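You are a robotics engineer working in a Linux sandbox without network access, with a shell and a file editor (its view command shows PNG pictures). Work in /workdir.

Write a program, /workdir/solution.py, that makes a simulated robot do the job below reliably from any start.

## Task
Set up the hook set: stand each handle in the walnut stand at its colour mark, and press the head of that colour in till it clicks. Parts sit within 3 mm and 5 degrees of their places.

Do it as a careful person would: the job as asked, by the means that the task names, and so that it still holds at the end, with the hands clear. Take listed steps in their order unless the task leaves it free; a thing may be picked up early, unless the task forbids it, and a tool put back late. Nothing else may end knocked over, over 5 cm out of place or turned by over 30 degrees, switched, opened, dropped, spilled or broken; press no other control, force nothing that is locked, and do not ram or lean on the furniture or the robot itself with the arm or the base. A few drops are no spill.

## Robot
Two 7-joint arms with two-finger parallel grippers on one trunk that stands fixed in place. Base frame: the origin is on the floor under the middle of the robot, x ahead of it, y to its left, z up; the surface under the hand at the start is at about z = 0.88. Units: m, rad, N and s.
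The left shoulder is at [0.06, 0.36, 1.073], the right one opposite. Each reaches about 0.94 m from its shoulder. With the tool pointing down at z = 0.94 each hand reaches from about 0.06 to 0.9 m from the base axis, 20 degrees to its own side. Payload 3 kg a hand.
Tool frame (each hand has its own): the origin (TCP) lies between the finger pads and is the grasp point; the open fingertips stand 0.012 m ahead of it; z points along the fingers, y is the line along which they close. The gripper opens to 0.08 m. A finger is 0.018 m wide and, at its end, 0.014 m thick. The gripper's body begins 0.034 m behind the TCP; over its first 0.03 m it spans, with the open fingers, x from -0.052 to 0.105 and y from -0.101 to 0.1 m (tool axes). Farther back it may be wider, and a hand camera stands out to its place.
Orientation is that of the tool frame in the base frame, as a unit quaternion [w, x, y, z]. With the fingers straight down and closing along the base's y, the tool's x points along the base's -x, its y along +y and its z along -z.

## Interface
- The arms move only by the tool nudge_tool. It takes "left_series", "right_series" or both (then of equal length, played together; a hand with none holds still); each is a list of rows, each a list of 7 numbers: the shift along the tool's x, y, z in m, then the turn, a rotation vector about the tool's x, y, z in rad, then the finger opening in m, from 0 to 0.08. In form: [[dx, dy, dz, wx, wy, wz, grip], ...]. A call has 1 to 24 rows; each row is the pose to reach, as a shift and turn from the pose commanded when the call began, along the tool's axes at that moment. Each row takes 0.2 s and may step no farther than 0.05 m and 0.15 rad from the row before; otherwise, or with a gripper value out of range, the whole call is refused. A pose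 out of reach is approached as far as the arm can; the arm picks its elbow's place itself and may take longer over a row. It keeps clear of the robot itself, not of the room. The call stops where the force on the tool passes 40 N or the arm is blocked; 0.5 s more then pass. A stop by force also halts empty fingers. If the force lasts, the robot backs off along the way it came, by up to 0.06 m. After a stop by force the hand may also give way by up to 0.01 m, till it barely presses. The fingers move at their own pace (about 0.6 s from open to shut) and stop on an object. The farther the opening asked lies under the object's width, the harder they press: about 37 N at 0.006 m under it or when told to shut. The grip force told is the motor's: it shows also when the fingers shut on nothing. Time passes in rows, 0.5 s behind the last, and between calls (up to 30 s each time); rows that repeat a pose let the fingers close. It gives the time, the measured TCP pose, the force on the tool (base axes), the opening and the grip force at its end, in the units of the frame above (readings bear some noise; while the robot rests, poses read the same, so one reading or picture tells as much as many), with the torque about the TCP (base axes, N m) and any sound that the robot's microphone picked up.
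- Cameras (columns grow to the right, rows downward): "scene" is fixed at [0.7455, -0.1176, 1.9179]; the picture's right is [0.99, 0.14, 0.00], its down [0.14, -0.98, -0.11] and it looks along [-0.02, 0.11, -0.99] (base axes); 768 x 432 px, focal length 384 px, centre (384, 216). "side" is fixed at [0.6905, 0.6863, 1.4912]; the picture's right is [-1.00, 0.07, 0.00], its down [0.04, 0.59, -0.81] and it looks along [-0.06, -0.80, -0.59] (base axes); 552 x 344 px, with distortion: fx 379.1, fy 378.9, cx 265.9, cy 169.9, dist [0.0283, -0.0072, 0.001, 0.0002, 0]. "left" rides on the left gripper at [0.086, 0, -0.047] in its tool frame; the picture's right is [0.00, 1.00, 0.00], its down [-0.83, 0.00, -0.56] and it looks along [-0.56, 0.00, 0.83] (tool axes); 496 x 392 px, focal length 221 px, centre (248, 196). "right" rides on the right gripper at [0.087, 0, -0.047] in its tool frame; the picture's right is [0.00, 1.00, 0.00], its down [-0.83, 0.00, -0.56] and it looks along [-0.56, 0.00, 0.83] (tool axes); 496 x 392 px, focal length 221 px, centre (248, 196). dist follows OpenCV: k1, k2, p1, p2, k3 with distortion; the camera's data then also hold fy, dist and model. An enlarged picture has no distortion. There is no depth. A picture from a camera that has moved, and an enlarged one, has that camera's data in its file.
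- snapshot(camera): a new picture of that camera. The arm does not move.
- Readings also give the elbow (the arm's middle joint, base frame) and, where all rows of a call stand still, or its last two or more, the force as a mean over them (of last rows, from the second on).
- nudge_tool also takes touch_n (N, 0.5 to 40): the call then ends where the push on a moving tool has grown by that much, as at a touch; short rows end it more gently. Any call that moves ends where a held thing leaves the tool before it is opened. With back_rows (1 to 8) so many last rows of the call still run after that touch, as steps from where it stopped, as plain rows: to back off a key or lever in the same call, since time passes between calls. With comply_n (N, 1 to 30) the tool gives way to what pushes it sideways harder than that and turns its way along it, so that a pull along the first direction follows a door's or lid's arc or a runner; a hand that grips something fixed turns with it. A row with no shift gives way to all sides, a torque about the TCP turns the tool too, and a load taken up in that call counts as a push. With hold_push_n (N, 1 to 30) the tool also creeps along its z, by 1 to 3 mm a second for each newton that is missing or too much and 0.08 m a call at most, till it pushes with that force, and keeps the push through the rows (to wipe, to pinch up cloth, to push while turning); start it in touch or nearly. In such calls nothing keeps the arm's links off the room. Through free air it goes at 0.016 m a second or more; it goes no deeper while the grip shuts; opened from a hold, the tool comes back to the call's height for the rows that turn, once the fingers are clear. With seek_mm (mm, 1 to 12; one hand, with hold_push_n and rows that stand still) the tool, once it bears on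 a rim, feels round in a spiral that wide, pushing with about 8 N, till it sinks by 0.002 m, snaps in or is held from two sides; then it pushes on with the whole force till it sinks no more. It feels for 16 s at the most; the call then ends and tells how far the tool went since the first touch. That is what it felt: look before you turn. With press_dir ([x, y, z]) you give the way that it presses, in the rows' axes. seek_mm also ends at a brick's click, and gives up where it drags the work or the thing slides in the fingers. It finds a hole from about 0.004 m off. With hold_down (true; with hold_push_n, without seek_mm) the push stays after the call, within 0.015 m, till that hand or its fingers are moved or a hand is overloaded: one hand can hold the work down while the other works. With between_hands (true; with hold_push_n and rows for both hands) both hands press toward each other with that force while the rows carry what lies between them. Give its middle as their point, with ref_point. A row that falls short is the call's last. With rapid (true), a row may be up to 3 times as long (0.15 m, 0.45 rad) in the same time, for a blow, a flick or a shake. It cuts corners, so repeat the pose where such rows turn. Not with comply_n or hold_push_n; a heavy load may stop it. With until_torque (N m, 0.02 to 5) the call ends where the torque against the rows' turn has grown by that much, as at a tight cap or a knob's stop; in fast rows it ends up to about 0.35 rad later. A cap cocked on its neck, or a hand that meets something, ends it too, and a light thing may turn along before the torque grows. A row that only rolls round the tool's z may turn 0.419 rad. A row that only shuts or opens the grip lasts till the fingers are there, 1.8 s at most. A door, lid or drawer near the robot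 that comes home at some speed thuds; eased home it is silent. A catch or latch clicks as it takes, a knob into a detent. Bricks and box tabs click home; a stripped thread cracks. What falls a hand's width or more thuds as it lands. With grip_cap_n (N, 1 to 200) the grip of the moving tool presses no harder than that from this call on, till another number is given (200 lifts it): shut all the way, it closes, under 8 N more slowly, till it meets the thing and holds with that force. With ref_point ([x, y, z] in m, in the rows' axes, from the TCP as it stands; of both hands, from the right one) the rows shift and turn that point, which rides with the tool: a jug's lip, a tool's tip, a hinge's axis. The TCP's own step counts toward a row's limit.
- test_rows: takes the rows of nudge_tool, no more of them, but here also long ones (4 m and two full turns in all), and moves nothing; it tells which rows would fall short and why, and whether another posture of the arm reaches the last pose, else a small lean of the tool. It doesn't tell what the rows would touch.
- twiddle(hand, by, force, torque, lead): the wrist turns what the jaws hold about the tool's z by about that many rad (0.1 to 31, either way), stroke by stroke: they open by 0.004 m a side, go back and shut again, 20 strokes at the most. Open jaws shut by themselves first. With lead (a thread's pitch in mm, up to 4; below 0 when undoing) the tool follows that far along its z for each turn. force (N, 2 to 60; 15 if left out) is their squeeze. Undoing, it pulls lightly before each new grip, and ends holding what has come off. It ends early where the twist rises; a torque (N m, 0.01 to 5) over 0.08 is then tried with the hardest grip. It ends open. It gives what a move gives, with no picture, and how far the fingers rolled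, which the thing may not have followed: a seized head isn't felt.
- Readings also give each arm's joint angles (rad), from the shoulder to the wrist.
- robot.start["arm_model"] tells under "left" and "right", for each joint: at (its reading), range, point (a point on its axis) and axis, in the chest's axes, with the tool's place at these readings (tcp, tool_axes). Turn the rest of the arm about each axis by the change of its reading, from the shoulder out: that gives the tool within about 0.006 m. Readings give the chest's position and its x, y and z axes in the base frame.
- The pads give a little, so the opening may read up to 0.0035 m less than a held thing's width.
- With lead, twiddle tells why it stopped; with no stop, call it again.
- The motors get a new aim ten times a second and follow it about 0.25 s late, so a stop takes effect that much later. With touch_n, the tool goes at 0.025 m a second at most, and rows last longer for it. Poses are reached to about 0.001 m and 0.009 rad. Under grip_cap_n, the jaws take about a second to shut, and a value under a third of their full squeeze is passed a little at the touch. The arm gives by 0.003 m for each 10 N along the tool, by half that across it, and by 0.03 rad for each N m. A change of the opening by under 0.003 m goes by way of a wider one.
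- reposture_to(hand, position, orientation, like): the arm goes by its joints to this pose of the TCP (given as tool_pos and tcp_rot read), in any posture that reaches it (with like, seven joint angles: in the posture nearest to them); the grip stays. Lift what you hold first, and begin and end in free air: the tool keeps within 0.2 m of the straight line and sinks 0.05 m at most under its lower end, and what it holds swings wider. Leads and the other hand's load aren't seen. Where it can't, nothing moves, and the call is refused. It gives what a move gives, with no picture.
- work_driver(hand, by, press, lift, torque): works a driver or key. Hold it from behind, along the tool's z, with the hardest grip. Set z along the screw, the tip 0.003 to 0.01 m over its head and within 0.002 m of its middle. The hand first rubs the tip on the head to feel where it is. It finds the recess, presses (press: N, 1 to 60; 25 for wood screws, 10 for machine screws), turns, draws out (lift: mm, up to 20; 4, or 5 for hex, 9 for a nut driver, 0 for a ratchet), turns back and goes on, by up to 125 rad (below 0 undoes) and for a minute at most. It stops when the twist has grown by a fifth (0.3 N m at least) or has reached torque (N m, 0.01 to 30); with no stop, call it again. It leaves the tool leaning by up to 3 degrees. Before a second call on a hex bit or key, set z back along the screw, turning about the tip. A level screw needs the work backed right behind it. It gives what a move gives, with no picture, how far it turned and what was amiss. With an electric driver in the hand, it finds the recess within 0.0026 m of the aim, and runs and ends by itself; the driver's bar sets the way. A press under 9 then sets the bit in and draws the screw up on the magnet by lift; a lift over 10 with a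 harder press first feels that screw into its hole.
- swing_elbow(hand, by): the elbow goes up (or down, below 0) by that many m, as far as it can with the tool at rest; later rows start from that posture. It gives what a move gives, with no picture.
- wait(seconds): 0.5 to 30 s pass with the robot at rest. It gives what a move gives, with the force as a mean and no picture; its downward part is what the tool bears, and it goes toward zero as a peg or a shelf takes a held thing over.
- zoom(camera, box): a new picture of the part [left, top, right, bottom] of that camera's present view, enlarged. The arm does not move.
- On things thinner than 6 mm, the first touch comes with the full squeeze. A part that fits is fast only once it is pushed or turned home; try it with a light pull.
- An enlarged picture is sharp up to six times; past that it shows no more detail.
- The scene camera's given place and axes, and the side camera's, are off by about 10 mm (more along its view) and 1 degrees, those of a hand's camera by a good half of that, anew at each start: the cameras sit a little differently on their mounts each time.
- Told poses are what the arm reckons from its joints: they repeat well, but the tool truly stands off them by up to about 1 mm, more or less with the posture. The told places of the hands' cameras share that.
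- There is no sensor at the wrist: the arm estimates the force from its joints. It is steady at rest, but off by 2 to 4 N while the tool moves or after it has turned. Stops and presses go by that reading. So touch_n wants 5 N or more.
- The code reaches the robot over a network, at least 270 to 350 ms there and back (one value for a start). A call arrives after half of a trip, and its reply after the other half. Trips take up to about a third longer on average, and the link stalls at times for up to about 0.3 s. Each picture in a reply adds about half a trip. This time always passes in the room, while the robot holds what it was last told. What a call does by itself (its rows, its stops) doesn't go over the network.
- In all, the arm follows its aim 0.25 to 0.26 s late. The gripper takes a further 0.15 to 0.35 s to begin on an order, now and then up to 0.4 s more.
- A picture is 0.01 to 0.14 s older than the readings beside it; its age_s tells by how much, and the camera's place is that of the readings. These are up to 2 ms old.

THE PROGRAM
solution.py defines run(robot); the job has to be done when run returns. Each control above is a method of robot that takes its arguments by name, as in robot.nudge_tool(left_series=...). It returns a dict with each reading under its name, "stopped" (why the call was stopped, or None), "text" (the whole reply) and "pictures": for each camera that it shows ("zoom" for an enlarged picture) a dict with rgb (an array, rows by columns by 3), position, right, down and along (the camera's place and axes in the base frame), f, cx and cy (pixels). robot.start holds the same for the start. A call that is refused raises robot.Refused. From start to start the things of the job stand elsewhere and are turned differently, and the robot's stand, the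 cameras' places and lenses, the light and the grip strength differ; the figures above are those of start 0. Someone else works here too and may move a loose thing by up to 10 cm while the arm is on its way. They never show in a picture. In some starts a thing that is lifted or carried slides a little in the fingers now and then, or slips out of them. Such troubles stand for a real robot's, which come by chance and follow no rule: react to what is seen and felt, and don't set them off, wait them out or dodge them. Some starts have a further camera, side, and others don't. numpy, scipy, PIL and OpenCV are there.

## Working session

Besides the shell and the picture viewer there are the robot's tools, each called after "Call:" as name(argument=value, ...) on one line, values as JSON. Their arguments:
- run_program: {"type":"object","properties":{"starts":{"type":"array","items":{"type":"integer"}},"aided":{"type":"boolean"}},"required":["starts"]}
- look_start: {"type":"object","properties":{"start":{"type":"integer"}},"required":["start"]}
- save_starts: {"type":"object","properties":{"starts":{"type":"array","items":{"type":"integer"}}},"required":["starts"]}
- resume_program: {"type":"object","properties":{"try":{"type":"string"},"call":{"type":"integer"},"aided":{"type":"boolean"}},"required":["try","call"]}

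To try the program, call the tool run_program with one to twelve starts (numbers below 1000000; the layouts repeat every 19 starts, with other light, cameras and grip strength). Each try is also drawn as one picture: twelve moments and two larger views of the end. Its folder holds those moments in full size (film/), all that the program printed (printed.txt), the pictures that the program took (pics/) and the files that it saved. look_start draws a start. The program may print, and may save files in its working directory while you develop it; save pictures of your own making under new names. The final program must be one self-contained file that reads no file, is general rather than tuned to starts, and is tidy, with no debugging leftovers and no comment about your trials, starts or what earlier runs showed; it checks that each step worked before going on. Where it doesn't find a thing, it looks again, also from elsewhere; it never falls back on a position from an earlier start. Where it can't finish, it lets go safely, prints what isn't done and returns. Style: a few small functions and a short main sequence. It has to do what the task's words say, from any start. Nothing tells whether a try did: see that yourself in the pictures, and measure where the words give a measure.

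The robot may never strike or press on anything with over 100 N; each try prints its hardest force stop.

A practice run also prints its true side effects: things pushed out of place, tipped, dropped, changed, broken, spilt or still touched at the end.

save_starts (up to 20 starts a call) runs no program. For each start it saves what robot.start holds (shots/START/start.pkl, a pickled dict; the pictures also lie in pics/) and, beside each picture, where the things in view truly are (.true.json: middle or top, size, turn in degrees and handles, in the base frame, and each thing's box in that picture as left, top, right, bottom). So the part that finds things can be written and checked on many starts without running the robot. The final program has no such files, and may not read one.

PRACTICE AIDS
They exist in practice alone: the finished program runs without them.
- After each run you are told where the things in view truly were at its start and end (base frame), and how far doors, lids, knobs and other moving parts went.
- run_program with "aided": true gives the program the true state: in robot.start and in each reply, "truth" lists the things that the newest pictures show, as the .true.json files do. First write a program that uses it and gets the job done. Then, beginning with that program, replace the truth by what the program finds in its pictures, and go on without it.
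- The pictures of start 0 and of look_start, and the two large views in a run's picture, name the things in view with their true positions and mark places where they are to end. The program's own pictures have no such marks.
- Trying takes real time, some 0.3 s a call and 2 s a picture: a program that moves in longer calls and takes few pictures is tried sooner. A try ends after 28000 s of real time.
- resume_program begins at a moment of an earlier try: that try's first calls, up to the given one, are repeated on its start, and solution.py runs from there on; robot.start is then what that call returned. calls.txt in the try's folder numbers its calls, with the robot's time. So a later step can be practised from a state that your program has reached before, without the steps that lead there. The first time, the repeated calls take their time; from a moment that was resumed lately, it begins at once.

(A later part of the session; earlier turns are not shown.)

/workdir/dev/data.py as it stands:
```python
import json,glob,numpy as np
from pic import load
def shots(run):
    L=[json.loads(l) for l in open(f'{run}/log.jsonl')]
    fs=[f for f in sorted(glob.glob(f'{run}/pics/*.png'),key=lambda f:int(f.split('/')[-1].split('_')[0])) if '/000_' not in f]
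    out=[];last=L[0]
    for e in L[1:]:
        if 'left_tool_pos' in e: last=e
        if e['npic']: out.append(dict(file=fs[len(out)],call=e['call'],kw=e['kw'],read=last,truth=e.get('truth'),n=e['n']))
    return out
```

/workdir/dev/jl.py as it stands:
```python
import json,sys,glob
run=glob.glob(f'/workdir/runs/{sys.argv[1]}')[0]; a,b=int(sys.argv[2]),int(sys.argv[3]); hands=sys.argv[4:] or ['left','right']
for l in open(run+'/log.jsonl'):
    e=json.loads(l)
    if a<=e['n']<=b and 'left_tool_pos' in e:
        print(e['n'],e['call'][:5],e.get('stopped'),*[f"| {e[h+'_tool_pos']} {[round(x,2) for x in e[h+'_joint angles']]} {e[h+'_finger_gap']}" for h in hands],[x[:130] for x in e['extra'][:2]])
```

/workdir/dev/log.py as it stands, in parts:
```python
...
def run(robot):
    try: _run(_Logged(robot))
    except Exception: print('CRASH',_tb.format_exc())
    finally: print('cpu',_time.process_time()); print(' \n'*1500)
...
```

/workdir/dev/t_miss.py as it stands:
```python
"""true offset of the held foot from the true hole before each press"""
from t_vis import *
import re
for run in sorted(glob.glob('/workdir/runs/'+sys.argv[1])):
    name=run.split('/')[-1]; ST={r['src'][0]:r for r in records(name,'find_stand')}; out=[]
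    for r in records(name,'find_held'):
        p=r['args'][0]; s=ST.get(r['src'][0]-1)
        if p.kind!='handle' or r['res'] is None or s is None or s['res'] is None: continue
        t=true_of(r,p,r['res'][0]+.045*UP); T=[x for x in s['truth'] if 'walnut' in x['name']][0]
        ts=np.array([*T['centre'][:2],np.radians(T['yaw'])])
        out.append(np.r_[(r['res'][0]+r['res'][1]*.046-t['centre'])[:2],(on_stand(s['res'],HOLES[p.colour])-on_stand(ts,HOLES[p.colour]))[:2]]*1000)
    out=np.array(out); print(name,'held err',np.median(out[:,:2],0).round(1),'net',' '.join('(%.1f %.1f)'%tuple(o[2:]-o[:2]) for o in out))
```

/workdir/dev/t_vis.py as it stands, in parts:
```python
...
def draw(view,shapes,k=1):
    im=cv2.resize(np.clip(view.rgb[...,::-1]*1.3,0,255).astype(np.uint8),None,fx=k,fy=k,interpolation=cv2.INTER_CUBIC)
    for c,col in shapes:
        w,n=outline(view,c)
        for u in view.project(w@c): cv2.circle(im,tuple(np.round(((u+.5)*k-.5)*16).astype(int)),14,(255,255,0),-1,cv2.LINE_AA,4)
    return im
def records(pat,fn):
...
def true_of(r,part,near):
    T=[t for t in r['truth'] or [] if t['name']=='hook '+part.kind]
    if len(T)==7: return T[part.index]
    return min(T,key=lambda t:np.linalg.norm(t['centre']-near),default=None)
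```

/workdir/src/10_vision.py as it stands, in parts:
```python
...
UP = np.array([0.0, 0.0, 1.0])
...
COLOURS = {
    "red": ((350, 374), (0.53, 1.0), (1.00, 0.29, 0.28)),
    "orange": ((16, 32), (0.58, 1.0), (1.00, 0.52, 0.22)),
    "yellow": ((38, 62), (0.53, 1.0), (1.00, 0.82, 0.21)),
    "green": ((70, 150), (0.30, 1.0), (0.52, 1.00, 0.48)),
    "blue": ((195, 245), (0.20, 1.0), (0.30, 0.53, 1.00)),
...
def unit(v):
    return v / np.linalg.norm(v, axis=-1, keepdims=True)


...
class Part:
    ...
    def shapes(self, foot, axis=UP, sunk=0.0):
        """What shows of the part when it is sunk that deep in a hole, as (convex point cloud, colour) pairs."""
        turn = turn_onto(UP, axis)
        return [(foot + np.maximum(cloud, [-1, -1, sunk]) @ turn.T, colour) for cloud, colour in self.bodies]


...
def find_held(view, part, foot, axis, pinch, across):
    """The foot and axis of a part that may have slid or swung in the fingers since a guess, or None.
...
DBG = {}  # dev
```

```bash
cd /workdir/dev && python t_miss.py '019_start1[034]' | cut -c1-700; cat > t_h.py <<'EOF'
from t_vis import *
ims=[]
for r in records(sys.argv[1],'find_held'):
    if r['src'][0] in [int(a) for a in sys.argv[2:]]:
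        p=r['args'][0]; res=find_held(r['view'],*r['args']); t=true_of(r,p,res[0]+.045*UP)
        print(r['id'],p,(res[0]+res[1]*.046-t['centre'])*1000,res[1],DBG['held'],{k:v for k,v in t.items() if k not in('box','centre','name')})
        ims.append(draw(r['view'],p.shapes(*res),1.5))
h=max(i.shape[0] for i in ims); cv2.imwrite('/tmp/a.png',np.hstack([np.pad(i,((0,h-i.shape[0]),(0,0),(0,0))) for i in ims]))
EOF
python t_h.py 019_start14 202 205 380
```

```text
019_start10 held err [-0.8  0.5] net (0.1 -1.1) (2.1 -0.4) (0.5 0.3) (-0.0 0.7) (1.0 -1.0) (1.6 -0.3) (-0.6 0.5) (0.6 -0.2)
019_start13 held err [-0.4  0.1] net (1.5 -1.3) (0.7 -1.2) (1.2 -0.8) (0.3 -0.0) (-0.3 0.0) (0.5 0.7) (0.7 1.5) (-0.6 2.4)
019_start14 held err [-0.6  0.1] net (0.2 -1.8) (-0.6 -1.7) (-0.2 -0.9) (-0.4 -0.4) (0.4 -0.7) (2.8 -3.0) (1.8 -1.2) (1.3 -0.1) (1.7 -1.8) (1.3 -2.0) (2.1 -1.7) (1.0 -1.7) (2.2 -2.1) (1.0 -1.4) (-1.2 -0.9) (-0.9 0.3) (1.5 -0.6) (1.2 -1.0) (1.1 -0.5) (-0.2 -0.2)
019_start14#202 red handle [-2.3031  2.3855  0.4095] [ 0.0685 -0.0523  0.9963] (array([ 0.0011, -0.0005, -0.    , -0.0839,  0.0076]), array([0.2917, 0.9792])) {'size': [0.017, 0.017, 0.092], 'yaw': -125.0, 'tilt': 0, 'foot_top_z': [1.012, 1.104]}
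019_start14#205 red handle [-1.0434  0.7636 -0.4625] [-0.0371  0.0266  0.999 ] (array([-0.0006,  0.0006,  0.    ,  0.0475,  0.0013]), array([0.2708, 0.9583])) {'size': [0.017, 0.017, 0.092], 'yaw': -128.0, 'tilt': 5, 'foot_top_z': [1.012, 1.105]}
019_start14#380 purple handle [ 0.8148 -0.845  -0.061 ] [ 0.0047 -0.0084  1.    ] (array([ 0.0001,  0.0001,  0.0005, -0.0033,  0.0009]), array([0.75  , 0.9792])) {'size': [0.017, 0.017, 0.092], 'yaw': -121.0, 'tilt': 0, 'foot_top_z': [1.011, 1.103]}
```

View /tmp/a.png

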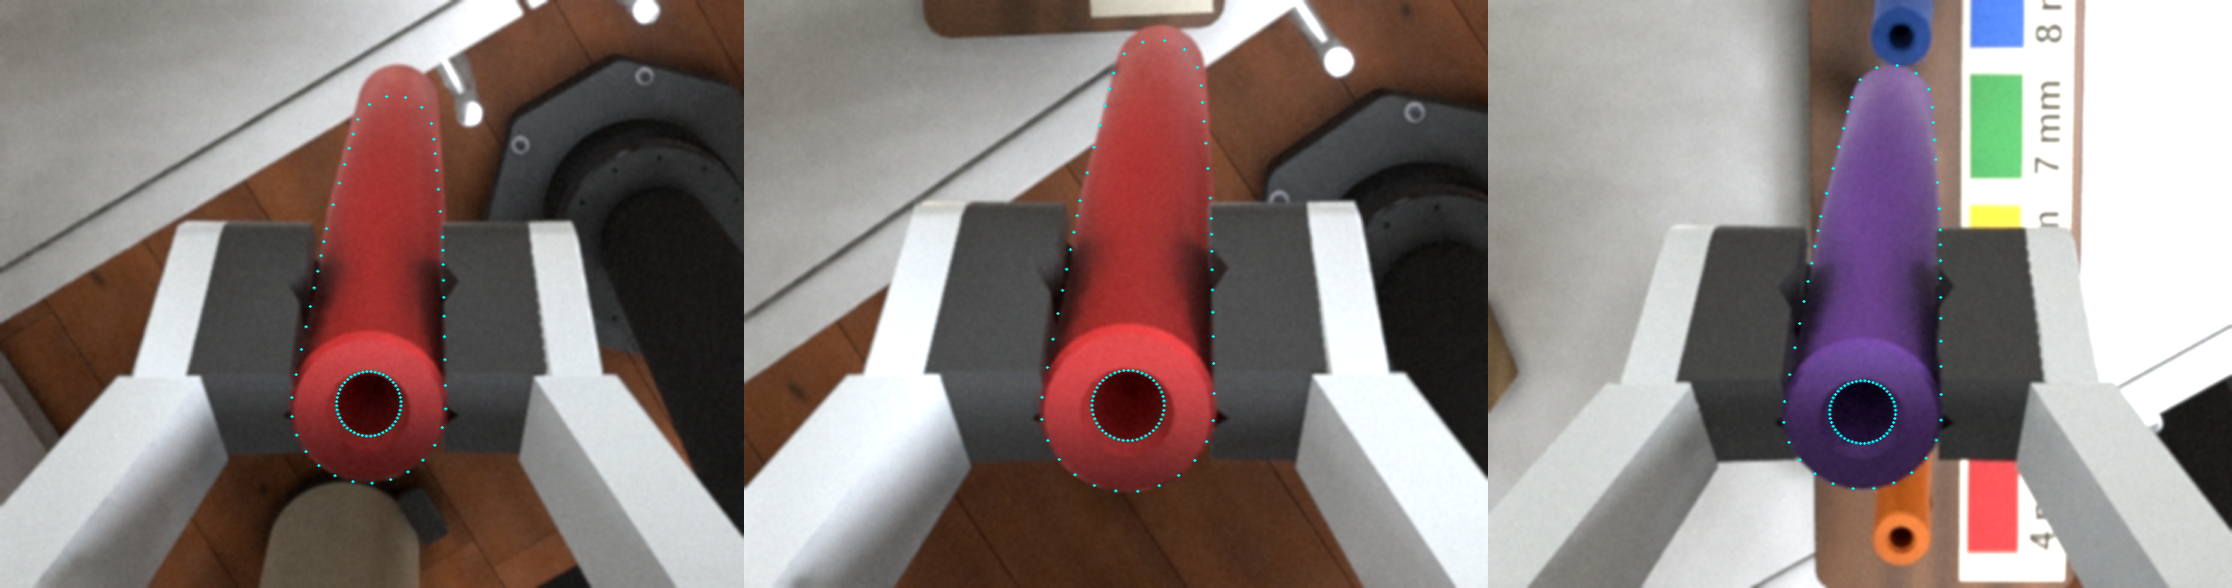

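```bash
cd /workdir/dev && nproc && cat > t_gate.py <<'EOF'
from t_vis import *
from multiprocessing import Pool
def mk(mode):
    def contrast(inside, outside, colour):
        if colour == "dark":
            change = 0.8 - (inside.max(-1) + 5) / (outside.max(-1) + 5)
        else:
            tint=np.array(COLOURS[colour][2])
            within, without = (np.linalg.norm((rgb + 2) / (rgb.max(-1, keepdims=True) + 2) - tint, axis=-1) for rgb in (inside, outside))
            gate=mode if mode>0 else max(0.45,-mode*np.linalg.norm(1-tint))
            change = (without - within - 0.06) * (within < gate)
        return np.clip(change / 0.3, 0, 1)
    return contrast
MODES=eval(sys.argv[2])
def one(run):
    out=[]
    for r in records(run.split('/')[-1],'find_held'):
        p=r['args'][0]
        if len(r['args'])!=5 or not r['truth']: continue
        t=true_of(r,p,r['args'][1]+.045*UP); row=[]
        if t is None or np.linalg.norm(t['centre']-r['args'][1]-.045*UP)>.03: continue
        for m in MODES:
            if m is not None: SOL.contrast=mk(m)
            res=find_held(r['view'],*r['args']); ahead=unit(np.cross(r['args'][4],UP))
            e=(res[0]+res[1]*p.length/2-t['centre'])*1000 if res else np.full(3,np.nan)
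            row.append([e@ahead,e@r['args'][4],e[2],DBG['held'][1][0]])
        out.append((r['id'],p.kind,p.colour,np.array(row)))
    for k in('handle','head'):
        o=[x[3] for x in out if x[1]==k]
        if o:
            med=np.nanmedian(o,0); med[:,3]=0
            for x in o: x-=med
    return out
if __name__=='__main__':
    cv2.setNumThreads(1)
    R=sum(Pool().map(one,[d for p in sys.argv[1].split() for d in sorted(glob.glob('/workdir/runs/'+p))],1),[])
    for k in('handle','head'):
        A=np.array([x[3] for x in R if x[1]==k]); print(k,len(A)); print(' rms',np.sqrt(np.nanmean(A**2,0)).round(2).tolist(),'n>0.8',(abs(A[...,0])>.8).sum(0),'n>1.2',(abs(A[...,0])>1.2).sum(0),'none',np.isnan(A[...,0]).sum(0))
    for x in R:
        if not np.all(abs(x[3][:,0])<1.2): print(*x[:3],x[3][:,0].round(1),x[3][:,2].round(1),x[3][:,3].round(2))
EOF
time OMP_NUM_THREADS=1 python t_gate.py '013* 015* 018* 019*' '[0.45,0.6,-0.75,9]'
```

```text
2
Still running in the background as job /tmp/bash_jobs.1000/3d4ece437f67 (pid 5315).
```

```bash
cd /workdir && sed -n '/#304/,/#345/p' runs/019_start11/printed.txt | cut -c1-220; python dev/jl.py 019_start11 505 550 | cut -c1-230; python dev/jl.py 019_start11 624 640 | cut -c1-200;  python dev/jl.py 019_start9 362 378 | cut -c1-200
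```

```text
#304 pick right 0 0 0
#311 gap 0.0037 [-0.068  -0.0192  8.3448]
#316 meet [-0.0003 -0.0002  0.    ] [-0.36, 0.305, 0.728, 1.744, 1.613, 1.215, -2.033] [-0.497, 0.244, 0.627, 1.852, 1.497, 1.4, -2.054]
#319 gap 0.0133 [ 0.1    -0.0797  0.2125]
#325 meet [-0.0006 -0.0005  0.001 ] [-0.515, 0.403, 0.953, 1.77, 1.463, 1.073, -2.056] [-0.052, -0.023, 0.41, 1.747, 0.126, 0.908, -3.377]
#328 gap 0.004 [-0.1638 -0.1694  0.2064]
The orange head: it slipped out of the fingers
#335 trouble 
#337 take yellow head [ 0.8321 -0.1094  0.891 ] [0.75  0.375]
#340 gap 0.005 [-0.1907 -0.7369 -0.4   ]
#341 DROP 0 17
The yellow head: it slipped out of the fingers
#344 trouble 
#362 spotted yellow head (array([ 0.8854, -0.0572,  0.8924]), array([-0.7197,  0.1156,  0.6846])) (np.float32(0.63956714), 105)
#371 lying yellow head (array([ 0.8563, -0.0428,  0.8883]), array([ 0.9215, -0.3792, -0.0835])) (np.float32(0.72695595), 111) [0.14 0.25 0.52 0.52]
#379 gap 0.0143 [-0.1218 -0.183   0.4   ]
#381 pull left yellow [0.7821 0.0526 2.7217] [0.0189 0.0688 0.    ] [0.793  0.1087 3.0501] None
#385 pulled [0.7961 0.109  3.042 ] [ 0.0031  0.0004 -0.0082]
#395 spotted yellow head (array([ 0.8874, -0.0578,  0.8914]), array([-0.7875,  0.154 ,  0.5967])) (np.float32(0.6138781), 96)
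#404 lying yellow head (array([ 0.8562, -0.0426,  0.8884]), array([ 0.9225, -0.3785, -0.0764])) (np.float32(0.7054173), 115) [0.43 0.43 0.16 0.14]
The yellow head: it lies where no hand gets at it
#410 trouble 
#417 gap 0.0146 [ 0.6061 -0.5744  0.2   ]
#419 pull right blue [0.7965 0.111  3.0427] [-0.0186 -0.0696  0.    ] [0.7739 0.0528 3.3056] None
#423 pulled [ 0.7762  0.0522 -3.0054] [ 0.0022 -0.0006 -6.311 ]
#425 take green head [ 0.8573 -0.1569  0.891 ] [0.8125 0.3542]
#428 gap 0.0062 [-0.078  -0.3915  0.    ]
#429 DROP 9 19
The green head: it slipped out of the fingers
#432 trouble 
#450 spotted green head (array([ 0.74  , -0.138 ,  0.8886]), array([0.    , 0.8516, 0.5241])) (np.float32(0.7708877), 135)
#459 lying green head (array([ 0.7431, -0.0901,  0.8889]), array([-0.0461, -0.9958, -0.0795])) (np.float32(0.73961055), 135) [0.53 0.53 0.16 0.19]
The green head: it lies where no hand gets at it
#465 trouble 
#467 take blue head [ 0.8012 -0.2351  0.891 ] [0.6042 0.2292]
#470 gap 0.0071 [ 0.2305  0.5047 -0.2   ]
#474 held blue head [-0.6018 -0.0218 -0.0035 -5.4228 -1.2653] [0.7083 0.3125] -1.1355
#475 socket [ 0.5426 -0.5434] [1.     0.9792]
#477 over [ 0.1873 -0.2316  8.9106]
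#478 press 7 4.3247 True False
#479 press 20 0.0195 True True
#483 take purple head [ 0.7481 -0.226   0.891 ] [0.8125 0.3958]
#486 gap 0.0081 [-0.5006  0.2798 -0.2   ]
#490 held purple head [-0.3143 -0.4055 -0.0023 -8.2292 -6.8245] [0.7917 0.3333] -0.5493
#491 socket [ 0.8141 -0.4398] [1. 1.]
#496 over [ 0.5251 -0.186   7.5196]
#497 press 7 4.2317 True False
#498 press 20 -0.1576 True True
#502 take pink head [ 0.8041 -0.1483  0.891 ] [0.7708 0.375 ]
#505 gap 0.009 [ 0.1278  0.471  -0.5   ]
#509 held pink head [-0.4293 -0.5809  0.0018 10.5917 -7.4995] [0.5417 0.3542] 3.8228
#510 socket [ 0.4714 -0.1344] [0.3542 1.    ]
#515 over [ 0.573  -0.6285  8.394 ]
#516 press 7 4.0012 True False
#517 press 20 -0.5002 True True
#527 gap 0.0143 [-0.3615  0.1067 -0.2   ]
#529 pull left pink [ 0.7758  0.0505 -3.0072] [-0.0346 -0.0588  0.    ] [ 0.7341  0.0128 -2.8393] None
#533 pulled [ 0.7361  0.0114 -2.8426] [ 0.002  -0.0014 -0.0034]
#534 unwind left [1.48, -1.311, -1.236, 2.117, -1.052, 0.754, -3.285]
#537 take orange head None [0.375  0.0208]
#538 unwind right [2.128, -1.728, -0.747, 1.625, -1.372, 1.951, -3.639]
#547 take orange head None [0.375  0.0208]
#548 unwind right [2.136, -1.726, -0.759, 1.621, -1.367, 1.943, -3.643]
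#558 spotted orange head (array([ 0.734, -0.068,  0.893]), array([-0.6396, -0.4264,  0.6397])) (np.float32(0.49877253), 1559)
#567 lying orange head (array([ 0.7051, -0.0875,  0.8888]), array([ 0.8218,  0.5632, -0.086 ])) (np.float32(0.65158427), 95) [0.58 0.56 0.14 0.25]
#575 gap 0.0143 [ 0.4074  0.0849 -0.1   ]
#578 pull left pink [ 0.7351  0.0111 -2.8427] [0.032  0.1162 0.    ] [ 0.7778  0.0789 -3.2183] None
#582 pulled [0.7747 0.0802 3.0437] [-0.0031  0.0013  6.262 ]
#592 spotted orange head (array([0.562, 0.074, 0.936]), array([-0.3454,  0.3423, -0.8738])) (np.float32(0.47579634), 1628)
#602 lying orange head None None []
#612 spotted orange head (array([ 0.728 , -0.072 ,  0.8919]), array([0.3162, 0.    , 0.9487])) (np.float32(0.5344375), 78)
#621 lying orange head (array([ 0.7054, -0.0874,  0.8882]), array([ 0.8201,  0.5644, -0.0945])) (np.float32(0.6398519), 88) [0.13 0.2  0.54 0.52]
#624 pick left 0 0 0
#631 gap 0.0133 [ 0.4024 -0.1863 12.9055]
The orange head: it found no way there; nothing moved
#643 trouble 
#650 gap 0.0285 [-30.0933  14.8946   0.9   ]
The orange head: no grip on the pink handle: the fingers stood 28 mm apart
#653 trouble 
#661 gap 0.0139 [-0.775   0.6849 -1.4   ]
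#664 pull left pink [0.7753 0.0803 3.046 ] [-0.0288 -0.1064  0.    ] [0.7378 0.0202 3.4024] None
#668 pulled [ 0.7404  0.0204 -2.8691] [ 0.0027  0.0002 -6.2715]
#687 spotted orange head (array([0.5547, 0.08  , 0.9177]), array([ 0.3545, -0.3142,  0.8807])) (np.float32(0.533678), 1680)
#697 lying orange head None None []
#707 spotted orange head (array([ 0.704, -0.082,  0.897]), array([ 0.3906, -0.1302,  0.9113])) (np.float32(0.5530871), 57)
#716 lying orange head (array([ 0.7228, -0.0954,  0.8883]), array([-0.8538,  0.5139, -0.0828])) (np.float32(0.626058), 85) [0.52 0.4  0.13 0.25]
#724 gap 0.0139 [-0.0264 -0.1914  0.2   ]
#727 pull left pink [ 0.7403  0.0201 -2.8691] [0.0234 0.0872 0.    ] [ 0.7725  0.0714 -3.1486] None
#731 pulled [0.7685 0.0717 3.1251] [-0.004   0.0004  6.2737]
#741 spotted orange head (array([0.5605, 0.0755, 0.931 ]), array([-0.2972,  0.3725, -0.8792])) (np.float32(0.50453705), 1697)
#751 lying orange head None None []
#761 spotted orange head (array([ 0.704, -0.082,  0.897]), array([ 0.3906, -0.1302,  0.9113])) (np.float32(0.54447436), 56)
#770 lying orange head (array([ 0.7229, -0.0956,  0.8887]), array([-0.8545,  0.5125, -0.0851])) (np.float32(0.61588544), 82) [0.59 0.38 0.16 0.22]
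#773 pick left 0 0 0
#780 gap 0.0136 [-0.1321 -0.063   4.8861]
#785 meet [ 0.0009 -0.0001 -0.0006] [-0.41, 0.384, 0.805, 1.777, 1.587, 1.178, -2.119] [0.351, -0.024, 0.01, 1.758, 0.115, 0.894, -3.374]
#788 gap 0.0043 [-0.9057  0.5658 -0.1398]
#794 held orange head [-0.7226 -0.388  -0.0033 -0.3995  6.147 ] [0.8542 0.3542] -1.2014
#798 over [ 0.0481 -0.2413  8.4329]
#799 press 7 -0.6705 True True
The orange head: its place is out of reach
#802 trouble 
#820 spotted yellow head (array([ 0.8858, -0.0575,  0.8922]), array([ 0.7501, -0.1108, -0.652 ])) (np.float32(0.6103449), 98)
#829 lying yellow head (array([ 0.8563, -0.0428,  0.8887]), array([ 0.9222, -0.376 , -0.0907])) (np.float32(0.70052093), 107) [0.51 0.52 0.11 0.24]
#837 gap 0.0139 [-0.7582  0.8536 -1.1   ]
#840 pull left pink [0.7684 0.0718 3.1249] [ 0.0001 -0.1101  0.    ] [0.7546 0.0101 3.5067] None
#844 pulled [ 0.7552  0.0104 -2.7687] [ 0.0006  0.0003 -6.2755]
#852 gap 0.0139 [-0.6024 -0.0903  0.8   ]
#854 pull left pink [ 0.7552  0.0101 -2.769 ] [0.04   0.0696 0.    ] [ 0.8038  0.059  -2.938 ] None
#858 pulled [ 0.8014  0.0623 -2.934 ] [-0.0024  0.0033  0.0039]
#859 unwind left [0.611, 0.133, -0.478, 1.702, -2.834, -0.571, -0.3]
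#869 spotted yellow head (array([ 0.8901, -0.058 ,  0.8904]), array([-0.7939,  0.1619,  0.5861])) (np.float32(0.6302626), 103)
#878 lying yellow head (array([ 0.8562, -0.0427,  0.889 ]), array([ 0.9226, -0.3785, -0.0744])) (np.float32(0.7079808), 112) [0.15 0.24 0.49 0.5 ]
The yellow head: it lies where no hand gets at it
#884 trouble 
#891 gap 0.0139 [ 0.5557 -0.556  -0.2   ]
#893 pull left pink [ 0.8013  0.062  -2.9346] [-0.0282 -0.0281  0.    ] [ 0.7704  0.0416 -2.8734] None
#897 pulled [ 0.7738  0.0416 -2.8642] [ 0.0035 -0.      0.0092]
#916 spotted yellow head (array([ 0.8901, -0.058 ,  0.8905]), array([-0.7923,  0.1793,  0.5832])) (np.float32(0.6210395), 105)
#925 lying yellow head (array([ 0.8561, -0.0428,  0.8885]), array([ 0.9229, -0.3788, -0.0693])) (np.float32(0.73965126), 110) [0.16 0.25 0.5  0.49]
The yellow head: it lies where no hand gets at it
#931 trouble 
#949 spotted yellow head (array([ 0.8885, -0.0578,  0.8903]), array([-0.7928,  0.1528,  0.5901])) (np.float32(0.61593974), 102)
#958 lying yellow head (array([ 0.8561, -0.0427,  0.8886]), array([ 0.9234, -0.3759, -0.0777])) (np.float32(0.7221138), 110) [0.14 0.22 0.44 0.45]
#966 gap 0.0139 [-0.0906 -0.4703 -0.1   ]
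#968 pull left pink [ 0.7736  0.0415 -2.8637] [0.0183 0.0677 0.    ] [ 0.7996  0.0821 -3.0768] None
#972 pulled [ 0.7971  0.082  -3.0826] [-0.0026 -0.0001 -0.0058]
#982 spotted yellow head (array([ 0.886 , -0.0577,  0.8933]), array([-0.7516,  0.1239,  0.6479])) (np.float32(0.6166315), 102)
#991 lying yellow head (array([ 0.8559, -0.0428,  0.8893]), array([ 0.923 , -0.3761, -0.0818])) (np.float32(0.7107002), 117) [0.17 0.13 0.51 0.53]
The yellow head: it lies where no hand gets at it
#997 trouble 
#999 take green head None [0.25   0.0208]
#1017 spotted green head (array([ 0.7308, -0.1415,  0.8897]), array([0.1656, 0.9372, 0.307 ])) (np.float32(0.72968894), 160)
#1026 lying green head (array([ 0.7411, -0.0946,  0.8886]), array([-0.1958, -0.9776, -0.0775])) (np.float32(0.7698637), 131) [0.5  0.52 0.15 0.2 ]
#1029 pick left 0 0 -0.2
#1036 gap 0.0133 [-0.2475 -0.238  10.3016]
#1041 meet [-0.0004 -0.     -0.0011] [-0.403, 0.365, 0.78, 1.785, 1.583, 1.192, -2.11] [0.436, -0.021, -0.07, 1.752, 0.101, 0.897, -3.358]
#1044 gap 0.0062 [ 0.1768  0.2399 -0.3629]
#1051 held green head [-0.1769 -0.5981 -0.0043  7.8354 -0.2299] [0.7708 0.2708] -1.0596
#1052 socket [ 0.3986 -0.6059] [0.9583 1.    ]
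#1055 over [-0.626   0.3466  8.547 ]
#1056 press 7 3.2541 True False
#1057 press 20 -1.3411 True True
#1066 unseen [1.0, 1.0, 1.0, 1.0, 1.0]
Not in place: orange head, yellow head
cpu 68.652085687
505 nudge None | [0.66, 0.4198, 1.2198] [0.15, -0.16, -0.25, 2.04, 0.02, 0.73, -3.25] 0.0264 | [0.8028, -0.1482, 0.9655] [0.28, 0.6, -0.0, 1.68, 0.01, 0.33, -3.15] 0.009 ["right joints allow a turn about the tool's z of: [5.76, -1
506 nudge None | [0.66, 0.4198, 1.2199] [0.15, -0.16, -0.25, 2.04, 0.02, 0.73, -3.25] 0.0264 | [0.8029, -0.1486, 0.9956] [0.27, 0.56, 0.01, 1.67, -0.0, 0.39, -3.14] 0.009 ["right joints allow a turn about the tool's z of: [5.76, -
507 nudge None | [0.6599, 0.4199, 1.2198] [0.15, -0.16, -0.25, 2.04, 0.02, 0.73, -3.25] 0.0264 | [0.6041, -0.0068, 1.1586] [0.41, 0.02, 0.17, 2.01, -0.0, 0.59, -3.13] 0.009 ["right joints allow a turn about the tool's z of: [5.061
511 nudge None | [0.66, 0.4202, 1.2198] [0.15, -0.16, -0.25, 2.04, 0.02, 0.73, -3.25] 0.0264 | [0.6471, 0.0197, 1.1584] [0.41, 0.17, 0.17, 1.81, -0.04, 0.64, -3.12] 0.009 ["right joints allow a turn about the tool's z of: [5.236, 
512 nudge None | [0.66, 0.4198, 1.2198] [0.15, -0.16, -0.25, 2.04, 0.02, 0.73, -3.25] 0.0264 | [0.647, 0.0188, 1.0673] [0.48, 0.26, 0.1, 1.93, -0.03, 0.44, -3.13] 0.009 ["right joints allow a turn about the tool's z of: [5.76, -1.
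513 nudge None | [0.66, 0.4198, 1.2198] [0.15, -0.16, -0.25, 2.04, 0.02, 0.73, -3.25] 0.0264 | [0.6468, 0.0187, 1.0662] [0.48, 0.26, 0.1, 1.93, -0.03, 0.44, -3.13] 0.009 ["right joints allow a turn about the tool's z of: [5.76, -1
514 nudge None | [0.66, 0.4198, 1.2198] [0.15, -0.16, -0.25, 2.04, 0.02, 0.73, -3.25] 0.0264 | [0.646, 0.0202, 1.0662] [0.49, 0.25, 0.09, 1.94, -0.05, 0.43, -3.1] 0.009 ["right joints allow a turn about the tool's z of: [5.76, -1.
515 nudge None | [0.66, 0.4198, 1.2198] [0.15, -0.16, -0.25, 2.04, 0.02, 0.73, -3.25] 0.0264 | [0.6469, 0.0187, 1.0669] [0.48, 0.25, 0.1, 1.94, -0.04, 0.43, -3.12] 0.009 ["right joints allow a turn about the tool's z of: [5.76, -1
516 nudge stopped in row 13 (right hand): the force on the tool changed by as much as was asked; the commanded pose now lies on the row's line, as far along as the tool got | [0.6599, 0.4198, 1.2199] [0.15, -0.16, -0.25, 2.04, 0.0
517 nudge stopped in row 8 (right hand): the force on the tool changed by as much as was asked; the commanded pose now lies on the row's line, as far along as the tool got | [0.6599, 0.4197, 1.2198] [0.15, -0.16, -0.25, 2.04, 0.02
518 nudge None | [0.66, 0.4198, 1.2198] [0.15, -0.16, -0.25, 2.04, 0.02, 0.73, -3.25] 0.0264 | [0.6463, 0.0192, 1.044] [0.46, 0.28, 0.11, 1.96, -0.04, 0.39, -3.12] 0.0208 ["right joints allow a turn about the tool's z of: [5.76, -
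519 nudge None | [0.66, 0.4198, 1.2199] [0.15, -0.16, -0.25, 2.04, 0.02, 0.73, -3.25] 0.0264 | [0.6463, 0.0195, 1.0742] [0.46, 0.24, 0.12, 1.93, -0.04, 0.45, -3.12] 0.0208 ["right joints allow a turn about the tool's z of: [5.76, 
520 nudge None | [0.6599, 0.4198, 1.22] [0.15, -0.16, -0.25, 2.04, 0.02, 0.73, -3.25] 0.0264 | [0.6601, -0.4197, 1.2217] [0.1, -0.16, -0.2, 2.04, 0.03, 0.74, -3.27] 0.08 ["right joints allow a turn about the tool's z of: [5.411, -
523 nudge None | [0.612, 0.0409, 1.1061] [2.15, -0.76, -1.55, 2.16, -1.86, 0.48, -1.87] 0.0304 | [0.6602, -0.4193, 1.2214] [0.1, -0.16, -0.2, 2.04, 0.03, 0.73, -3.27] 0.08 ["left joints allow a turn about the tool's z of: [1.92, -
525 nudge None | [0.6154, 0.0376, 0.9761] [2.34, -0.95, -1.8, 2.16, -2.31, 0.56, -1.61] 0.0288 | [0.6599, -0.4196, 1.2216] [0.1, -0.16, -0.2, 2.04, 0.03, 0.74, -3.27] 0.08 ["left joints allow a turn about the tool's z of: [2.793, 
526 nudge None | [0.6444, 0.0203, 0.9758] [2.43, -0.99, -1.84, 2.04, -2.28, 0.55, -1.65] 0.0288 | [0.6599, -0.4196, 1.2217] [0.1, -0.16, -0.2, 2.04, 0.03, 0.74, -3.27] 0.08 ["left joints allow a turn about the tool's z of: [2.443,
527 nudge None | [0.6444, 0.0203, 0.9758] [2.43, -0.99, -1.84, 2.05, -2.28, 0.55, -1.65] 0.0143 | [0.6599, -0.4196, 1.2216] [0.1, -0.16, -0.2, 2.04, 0.03, 0.74, -3.27] 0.08 ["left joints allow a turn about the tool's z of: [2.443,
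528 nudge None | [0.6095, -0.0405, 0.9785] [2.54, -0.99, -1.84, 2.03, -2.26, 0.56, -1.68] 0.0143 | [0.66, -0.4195, 1.2216] [0.1, -0.16, -0.2, 2.04, 0.03, 0.74, -3.27] 0.08 ["left joints allow a turn about the tool's z of: [2.269, 
529 nudge None | [0.6099, -0.0386, 0.9764] [2.54, -1.0, -1.84, 2.03, -2.27, 0.54, -1.68] 0.0143 | [0.6599, -0.4197, 1.2216] [0.1, -0.16, -0.2, 2.04, 0.03, 0.74, -3.27] 0.08 ["left joints allow a turn about the tool's z of: [2.443,
530 nudge None | [0.6103, -0.0376, 0.9764] [2.54, -0.99, -1.84, 2.03, -2.26, 0.54, -1.69] 0.0264 | [0.6599, -0.4196, 1.2216] [0.1, -0.16, -0.2, 2.04, 0.03, 0.74, -3.27] 0.08 ["left joints allow a turn about the tool's z of: [2.443
531 nudge None | [0.581, -0.0177, 0.9767] [2.44, -0.95, -1.8, 2.15, -2.3, 0.55, -1.62] 0.0264 | [0.6599, -0.4195, 1.2217] [0.1, -0.16, -0.2, 2.04, 0.03, 0.74, -3.27] 0.08 ["left joints allow a turn about the tool's z of: [2.618, -
532 nudge None | [0.5569, 0.0002, 1.0862] [2.19, -0.75, -1.53, 2.24, -1.94, 0.47, -1.8] 0.0264 | [0.6599, -0.4195, 1.2217] [0.1, -0.16, -0.2, 2.04, 0.03, 0.74, -3.27] 0.08 ["left joints allow a turn about the tool's z of: [2.618, 
534 nudge None | [0.6586, 0.4213, 1.2179] [1.48, -1.31, -1.24, 2.12, -1.05, 0.75, -3.29] 0.0264 | [0.66, -0.4192, 1.2216] [0.1, -0.16, -0.2, 2.04, 0.03, 0.74, -3.27] 0.08 ["left joints allow a turn about the tool's z of: [0.349, -
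535 repos None | [0.6601, 0.42, 1.2201] [0.22, -0.16, -0.31, 2.05, 0.01, 0.73, -3.25] 0.0264 | [0.6598, -0.4195, 1.2216] [0.1, -0.16, -0.2, 2.04, 0.03, 0.74, -3.27] 0.08 []
536 nudge None | [0.66, 0.4202, 1.2201] [0.22, -0.16, -0.31, 2.05, 0.01, 0.73, -3.25] 0.0264 | [0.721, -0.0793, 1.0156] [2.44, -1.11, -1.75, 1.7, -0.93, 0.86, -3.52] 0.0344 ["right joints allow a turn about the tool's z of: [6.109
538 nudge None | [0.66, 0.4207, 1.22] [0.22, -0.16, -0.31, 2.05, 0.01, 0.73, -3.25] 0.0264 | [0.6603, -0.41, 1.2154] [2.13, -1.73, -0.75, 1.62, -1.37, 1.95, -3.64] 0.08 ['right hand out of reach, approached as far as the arm can: 
539 repos None | [0.6601, 0.4197, 1.2199] [0.22, -0.16, -0.31, 2.05, 0.01, 0.73, -3.25] 0.0264 | [0.6602, -0.4202, 1.2202] [0.24, -0.16, -0.33, 2.04, -0.01, 0.74, -3.24] 0.08 []
540 nudge None | [0.66, 0.4199, 1.22] [0.22, -0.16, -0.31, 2.05, 0.01, 0.73, -3.25] 0.0264 | [0.6807, -0.2483, 1.2008] [0.36, -0.07, -0.18, 2.0, -0.01, 0.68, -3.14] 0.08 ["right joints allow a turn about the tool's z of: [5.236, -
543 nudge None | [0.6599, 0.4201, 1.22] [0.22, -0.16, -0.31, 2.05, 0.01, 0.73, -3.25] 0.0264 | [0.6228, -0.1572, 1.1998] [0.44, -0.16, -0.09, 2.1, -0.03, 0.67, -3.12] 0.08 ["right joints allow a turn about the tool's z of: [5.236,
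546 nudge None | [0.66, 0.4199, 1.22] [0.22, -0.16, -0.31, 2.05, 0.01, 0.73, -3.25] 0.0264 | [0.7191, -0.0774, 1.016] [2.42, -1.36, -1.55, 1.68, -1.23, 1.06, -3.42] 0.0344 ["right joints allow a turn about the tool's z of: [6.109,
548 nudge None | [0.6602, 0.42, 1.2198] [0.22, -0.16, -0.31, 2.05, 0.01, 0.73, -3.25] 0.0264 | [0.6631, -0.402, 1.2119] [2.14, -1.73, -0.76, 1.62, -1.37, 1.94, -3.64] 0.08 ['right hand out of reach, approached as far as the arm ca
549 repos None | [0.6601, 0.4198, 1.2199] [0.22, -0.16, -0.31, 2.05, 0.01, 0.73, -3.25] 0.0264 | [0.6598, -0.4206, 1.2197] [0.22, -0.16, -0.31, 2.04, -0.0, 0.73, -3.24] 0.08 []
550 nudge None | [0.66, 0.4199, 1.2199] [0.22, -0.16, -0.31, 2.05, 0.01, 0.73, -3.25] 0.0264 | [0.672, -0.1738, 1.2111] [0.4, -0.04, -0.1, 1.94, -0.01, 0.71, -3.14] 0.08 ["right joints allow a turn about the tool's z of: [5.061, -
625 repos None | [0.5119, 0.0469, 1.203] [0.53, -0.04, 0.08, 1.78, 0.0, 1.4, 1.21] 0.0797 | [0.6611, -0.4202, 1.22] [0.1, -0.15, -0.2, 2.05, 0.04, 0.72, -3.28] 0.08 []
626 nudge None | [0.6958, -0.0602, 1.0906] [0.58, 0.82, 0.02, 0.78, -0.01, 1.54, 1.19] 0.0397 | [0.6611, -0.4202, 1.22] [0.1, -0.15, -0.2, 2.05, 0.04, 0.72, -3.28] 0.08 ["left joints allow a turn abou
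627 nudge None | [0.7176, -0.0745, 0.9915] [0.58, 0.98, 0.02, 0.76, -0.01, 1.4, 1.19] 0.0397 | [0.661, -0.4201, 1.2201] [0.1, -0.15, -0.2, 2.05, 0.04, 0.72, -3.28] 0.08 ["left joints allow a turn abou
628 nudge None | [0.7212, -0.0768, 0.9419] [0.58, 1.02, 0.01, 0.81, -0.01, 1.31, 1.19] 0.0397 | [0.6611, -0.4202, 1.22] [0.1, -0.15, -0.2, 2.05, 0.04, 0.72, -3.28] 0.08 ["left joints allow a turn abou
629 nudge None | [0.721, -0.0767, 0.9358] [0.58, 1.01, 0.01, 0.85, -0.01, 1.28, 1.2] 0.0288 | [0.6611, -0.4202, 1.22] [0.1, -0.15, -0.2, 2.05, 0.04, 0.72, -3.28] 0.08 ["left joints allow a turn about 
630 nudge stopped in row 13 (left hand): the force on the tool changed by as much as was asked; the commanded pose now lies on the row's line, as far along as the tool got | [0.7217, -0.0758, 0.8989] 
631 nudge None | [0.7214, -0.0769, 0.8993] [0.58, 1.06, 0.01, 0.85, -0.01, 1.24, 1.19] 0.0133 | [0.6611, -0.4201, 1.22] [0.1, -0.15, -0.2, 2.05, 0.04, 0.72, -3.28] 0.08 ["left joints allow a turn abou
632 nudge None | [0.639, -0.0261, 1.1253] [0.58, 0.47, 0.01, 1.28, -0.0, 1.4, 1.19] 0.0133 | [0.661, -0.4199, 1.2201] [0.1, -0.15, -0.2, 2.05, 0.04, 0.72, -3.28] 0.08 ["left joints allow a turn about 
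633 nudge None | [0.5124, 0.0476, 1.2023] [0.58, -0.04, 0.03, 1.78, 0.0, 1.41, 1.2] 0.0133 | [0.6611, -0.4201, 1.22] [0.1, -0.15, -0.2, 2.05, 0.04, 0.72, -3.28] 0.08 ["left joints allow a turn about t
635 repos None | [0.5124, 0.0474, 1.2023] [0.58, -0.04, 0.03, 1.78, 0.0, 1.4, 1.2] 0.0133 | [0.6597, -0.4205, 1.2204] [0.21, -0.16, -0.3, 2.04, 0.0, 0.73, -3.25] 0.08 []
636 repos None | [0.6605, 0.4202, 1.2195] [0.24, -0.16, -0.33, 2.04, -0.0, 0.74, -3.24] 0.0133 | [0.66, -0.4203, 1.2204] [0.21, -0.16, -0.3, 2.04, 0.0, 0.73, -3.25] 0.08 []
637 nudge None | [0.6706, -0.0646, 1.1381] [0.57, 0.74, 0.07, 0.81, -0.05, 1.6, -3.13] 0.0133 | [0.66, -0.42, 1.2203] [0.21, -0.16, -0.3, 2.04, 0.0, 0.73, -3.25] 0.08 ["left joints allow a turn about 
638 nudge None | [0.6872, -0.0747, 1.0209] [0.56, 0.79, 0.09, 1.02, -0.07, 1.33, -3.12] 0.0133 | [0.6597, -0.4201, 1.2204] [0.21, -0.16, -0.3, 2.04, 0.0, 0.73, -3.25] 0.08 ["left joints allow a turn a
639 nudge None | [0.7045, -0.0856, 0.904] [0.57, 0.98, 0.06, 0.98, -0.05, 1.18, -3.12] 0.0133 | [0.6597, -0.42, 1.2204] [0.21, -0.16, -0.3, 2.04, 0.0, 0.73, -3.25] 0.08 ["left joints allow a turn abou
640 nudge stopped in row 3 (left hand): the force on the tool changed by as much as was asked; the commanded pose now lies on the row's line, as far along as the tool got | [0.7045, -0.0861, 0.8993] [
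363 repos None | [0.6611, 0.42, 1.2194] [0.08, -0.15, -0.18, 2.04, 0.04, 0.73, -3.27] 0.0258 | [0.5833, -0.1911, 1.2032] [0.11, -0.04, 0.2, 1.78, 0.01, 1.41, 1.71] 0.0799 []
364 nudge None | [0.6609, 0.4201, 1.2195] [0.08, -0.15, -0.18, 2.04, 0.04, 0.73, -3.27] 0.0258 | [0.673, -0.2253, 1.0897] [0.08, 0.23, 0.15, 1.72, -0.04, 1.19, 1.64] 0.0401 ["right joints allow a turn
365 nudge None | [0.661, 0.4201, 1.2195] [0.08, -0.15, -0.18, 2.04, 0.04, 0.73, -3.27] 0.0258 | [0.6739, -0.2255, 0.9898] [0.09, 0.32, 0.14, 1.85, -0.06, 0.97, 1.66] 0.0401 ["right joints allow a turn
366 nudge None | [0.661, 0.42, 1.2195] [0.08, -0.15, -0.18, 2.04, 0.04, 0.73, -3.27] 0.0258 | [0.674, -0.2255, 0.9401] [0.09, 0.39, 0.13, 1.89, -0.07, 0.86, 1.66] 0.0401 ["right joints allow a turn ab
367 nudge None | [0.6609, 0.4202, 1.2194] [0.08, -0.15, -0.18, 2.04, 0.04, 0.73, -3.27] 0.0258 | [0.6736, -0.2255, 0.9349] [0.09, 0.4, 0.13, 1.9, -0.07, 0.86, 1.66] 0.0241 ["right joints allow a turn 
368 nudge stopped in row 13 (right hand): the force on the tool changed by as much as was asked; the commanded pose now lies on the row's line, as far along as the tool got | [0.6609, 0.4201, 1.2195] 
369 nudge None | [0.661, 0.42, 1.2195] [0.08, -0.15, -0.18, 2.04, 0.04, 0.73, -3.27] 0.0258 | [0.6732, -0.2255, 0.8926] [0.1, 0.46, 0.12, 1.92, -0.08, 0.76, 1.67] 0.0088 ["right joints allow a turn ab
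370 nudge None | [0.6611, 0.42, 1.2194] [0.08, -0.15, -0.18, 2.04, 0.04, 0.73, -3.27] 0.0258 | [0.6282, -0.2077, 1.1457] [0.13, 0.08, 0.14, 1.77, -0.01, 1.28, 1.67] 0.0088 ["right joints allow a turn 
371 nudge None | [0.6609, 0.4201, 1.2195] [0.08, -0.15, -0.18, 2.04, 0.04, 0.73, -3.27] 0.0258 | [0.5827, -0.1906, 1.2026] [0.15, -0.04, 0.16, 1.78, 0.01, 1.4, 1.71] 0.0088 ["right joints allow a turn
373 repos None | [0.66, 0.4201, 1.2202] [0.21, -0.16, -0.31, 2.04, 0.0, 0.73, -3.25] 0.0258 | [0.5827, -0.1907, 1.2025] [0.15, -0.04, 0.16, 1.78, 0.01, 1.4, 1.71] 0.0088 []
374 repos None | [0.66, 0.4202, 1.2202] [0.21, -0.16, -0.3, 2.04, 0.0, 0.73, -3.25] 0.0258 | [0.6602, -0.4201, 1.2203] [0.22, -0.16, -0.31, 2.04, 0.01, 0.73, -3.24] 0.0088 []
375 nudge None | [0.6601, 0.4204, 1.2198] [0.21, -0.16, -0.3, 2.04, 0.0, 0.73, -3.25] 0.0258 | [0.6618, -0.1646, 1.1383] [0.39, 0.23, -0.09, 1.59, 0.02, 1.32, -3.15] 0.0088 ["right joints allow a turn
376 nudge None | [0.6601, 0.42, 1.2199] [0.21, -0.16, -0.3, 2.04, 0.0, 0.73, -3.25] 0.0258 | [0.6622, -0.165, 1.0188] [0.38, 0.3, -0.07, 1.8, 0.02, 1.04, -3.16] 0.0088 ["right joints allow a turn abou
377 nudge None | [0.6601, 0.42, 1.2199] [0.21, -0.16, -0.3, 2.04, 0.0, 0.73, -3.25] 0.0258 | [0.663, -0.1649, 0.8994] [0.39, 0.47, -0.08, 1.89, 0.04, 0.79, -3.17] 0.0088 ["right joints allow a turn ab
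378 nudge stopped in row 3 (right hand): the force on the tool changed by as much as was asked; the commanded pose now lies on the row's line, as far along as the tool got | [0.6601, 0.4201, 1.2199] [
```

```bash
cd /workdir && python - <<'EOF'
import json
for l in open('/workdir/runs/019_start11/log.jsonl'):
    e=json.loads(l)
    if (326<=e['n']<=334 or 644<=e['n']<=652) and 'left_tool_pos' in e: print(e['n'],e.get('stopped'),e['left_tool_pos'],e['left_finger_gap'],e['left_joint angles'] if e['n']>600 else (e['right_tool_pos'],e['right_finger_gap'],e['right_wrist_force']),[x[:160] for x in e['extra'] if 'allow a turn' not in x])
EOF
grep -h "slipped\|JAM" runs/01[0-6]*/printed.txt | wc -l; ls -d runs/01[0-6]* | wc -l
```

```text
326 None [0.6594, 0.0028, 1.2202] 0.0133 ([0.6418, -0.0116, 1.3101], 0.0186, [1.2, -0.2, -1.1]) []
327 None [0.6596, 0.0025, 1.22] 0.0133 ([0.6581, -0.0015, 1.2761], 0.0186, [0.0, -1.1, -0.6]) []
328 None [0.6596, 0.0024, 1.22] 0.0133 ([0.658, -0.0015, 1.2762], 0.004, [-0.5, -1.2, 0.3]) []
329 None [0.6597, 0.0025, 1.22] 0.0254 ([0.6581, -0.0015, 1.2761], 0.004, [-0.6, 0.2, -0.4]) []
330 None [0.6589, 0.1225, 1.2201] 0.0254 ([0.658, -0.0015, 1.2761], 0.004, [0.5, -0.5, 0.0]) []
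331 None [0.6591, 0.1224, 1.2199] 0.0254 ([0.6578, -0.122, 1.2764], 0.004, [-0.8, 0.4, -0.9]) []
332 None [0.6601, 0.4203, 1.2204] 0.0254 ([0.6578, -0.1218, 1.2764], 0.004, [-1.6, 0.1, 0.0]) []
333 stopped in row 7 (right hand): the held thing left the tool; the commanded pose is now the measured one [0.6603, 0.4203, 1.2202] 0.0254 ([0.806, -0.0187, 1.1589], 0.0, [0.4, -0.6, 0.0]) ['heard: thud', 'stopped in row 7 (right hand): the held thing left the tool; the commanded pose is now the measured one']
334 None [0.6601, 0.42, 1.2204] 0.0254 ([0.8059, -0.0191, 1.1599], 0.0149, [-0.1, 0.0, 0.6]) []
644 None [0.6572, 0.4201, 1.2191] 0.08 [0.154, -0.164, -0.248, 2.051, 0.014, 0.733, -3.245] []
647 None [0.6061, 0.0966, 1.1048] 0.0304 [0.661, -0.026, -0.208, 2.461, 0.017, -0.253, -3.163] []
649 None [0.61, 0.0949, 0.9769] 0.0285 [0.698, 0.309, -0.29, 2.459, -0.136, -0.574, -2.972] []
650 None [0.61, 0.0948, 0.9769] 0.0285 [0.698, 0.309, -0.29, 2.459, -0.136, -0.574, -2.972] ['left hand out of reach, approached as far as the arm can: row 1 (row 1: joint 6 at its end (1 is at the shoulder); short by 0.003 m and 0.017 rad)']
651 None [0.6099, 0.0948, 0.9769] 0.0295 [0.698, 0.309, -0.29, 2.459, -0.136, -0.574, -2.972] []
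652 None [0.5974, 0.1008, 0.9783] 0.0295 [0.471, 0.262, -0.023, 2.51, 0.0, -0.569, -3.142] ['left hand out of reach, approached as far as the arm can: row 2 (row 2: joint 6 at its end (1 is at the shoulder); short by 0.009 m and 0.0 rad)']
3
37
```

```bash
cat /tmp/bash_jobs.1000/3d4ece437f67/stdout /tmp/bash_jobs.1000/3d4ece437f67/stderr | cut -c1-250
```

```text
2
handle 276
 rms [[0.54, 0.41, 0.58, 0.6], [0.49, 0.38, 0.58, 0.66], [0.48, 0.38, 0.58, 0.66], [0.53, 0.39, 0.57, 0.67]] n>0.8 [25 23 21 22] n>1.2 [14  9 10 11] none [0 0 0 0]
head 219
 rms [[0.34, 0.31, 0.37, 0.8], [0.34, 0.3, 0.37, 0.82], [0.34, 0.3, 0.37, 0.82], [0.34, 0.3, 0.37, 0.82]] n>0.8 [5 5 5 5] n>1.2 [0 0 0 0] none [0 0 0 0]
015_start19#120 handle pink [1.2 1.2 1.2 1.2] [-0.8 -0.8 -0.8 -0.8] [0.46 0.46 0.46 0.46]
015_start19#142 handle pink [1.3 1.3 1.3 1.3] [-1.1 -1.1 -1.1 -1.1] [0.4 0.4 0.4 0.4]
015_start19#153 handle pink [2.3 2.3 2.3 2.3] [-1.5 -1.5 -1.5 -1.5] [0.35 0.35 0.35 0.35]
015_start19#239 handle pink [-1.6 -1.6 -1.6 -1.6] [1.2 1.2 1.2 1.2] [0.62 0.62 0.62 0.62]
015_start19#462 handle blue [1.3 1.2 1.1 1.1] [-1.4 -1.4 -1.4 -1.4] [0.38 0.69 0.73 0.71]
015_start25#148 handle red [-2.1  0.3  0.3  0.3] [ 1.  -0.1 -0.1 -0.1] [0.35 0.71 0.71 0.71]
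019_start10#77 handle blue [1.8 0.5 0.5 0.4] [0.2 0.2 0.2 0.2] [0.23 0.62 0.67 0.65]
019_start14#81 handle yellow [-1.6 -0.9 -1.2 -1.2] [0.2 0.1 0.1 0.1] [0.48 0.4  0.4  0.4 ]
019_start14#202 handle red [ 2.8  0.  -0.3 -0.3] [0.6 0.4 0.4 0.4] [0.29 0.27 0.31 0.31]
019_start14#205 handle red [0.9 1.6 1.3 1.3] [-0.3 -0.3 -0.4 -0.4] [0.27 0.38 0.35 0.31]
019_start14#313 handle red [0.7 1.9 1.5 1.5] [-0.6 -0.6 -0.6 -0.6] [0.33 0.31 0.31 0.33]
019_start14#320 handle red [ 1.  -0.1  1.3  1.6] [-0.9 -1.  -1.  -1. ] [0.4  0.25 0.4  0.35]
019_start14#334 handle red [1.4 2.2 0.2 0.2] [-0.3 -0.4 -0.3 -0.3] [0.44 0.4  0.35 0.33]
019_start14#380 handle purple [-1.5 -0.9 -1.1 -1.2] [0.1 0.1 0.  0.1] [0.75 0.73 0.75 0.73]
019_start14#422 handle pink [-1.8 -1.1 -1.4 -1.4] [1.5 1.4 1.4 1.4] [0.67 0.67 0.67 0.67]
019_start14#436 handle red [0.4 1.3 0.7 0.7] [0.3 0.2 0.2 0.2] [0.35 0.35 0.27 0.27]
019_start14#443 handle red [0.3 0.3 0.5 3.7] [ 0.  -0.1 -0.1 -0. ] [0.31 0.27 0.27 0.33]
019_start14#459 handle red [-1.2 -1.  -1.3 -1.4] [0.4 0.3 0.3 0.3] [0.31 0.35 0.35 0.38]
019_start9#205 handle purple [1.2 1.2 1.2 1.2] [-0.1 -0.1 -0.1 -0.1] [0.67 0.67 0.67 0.67]

real	15m0.431s
user	27m6.976s
sys	1m44.604s
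```

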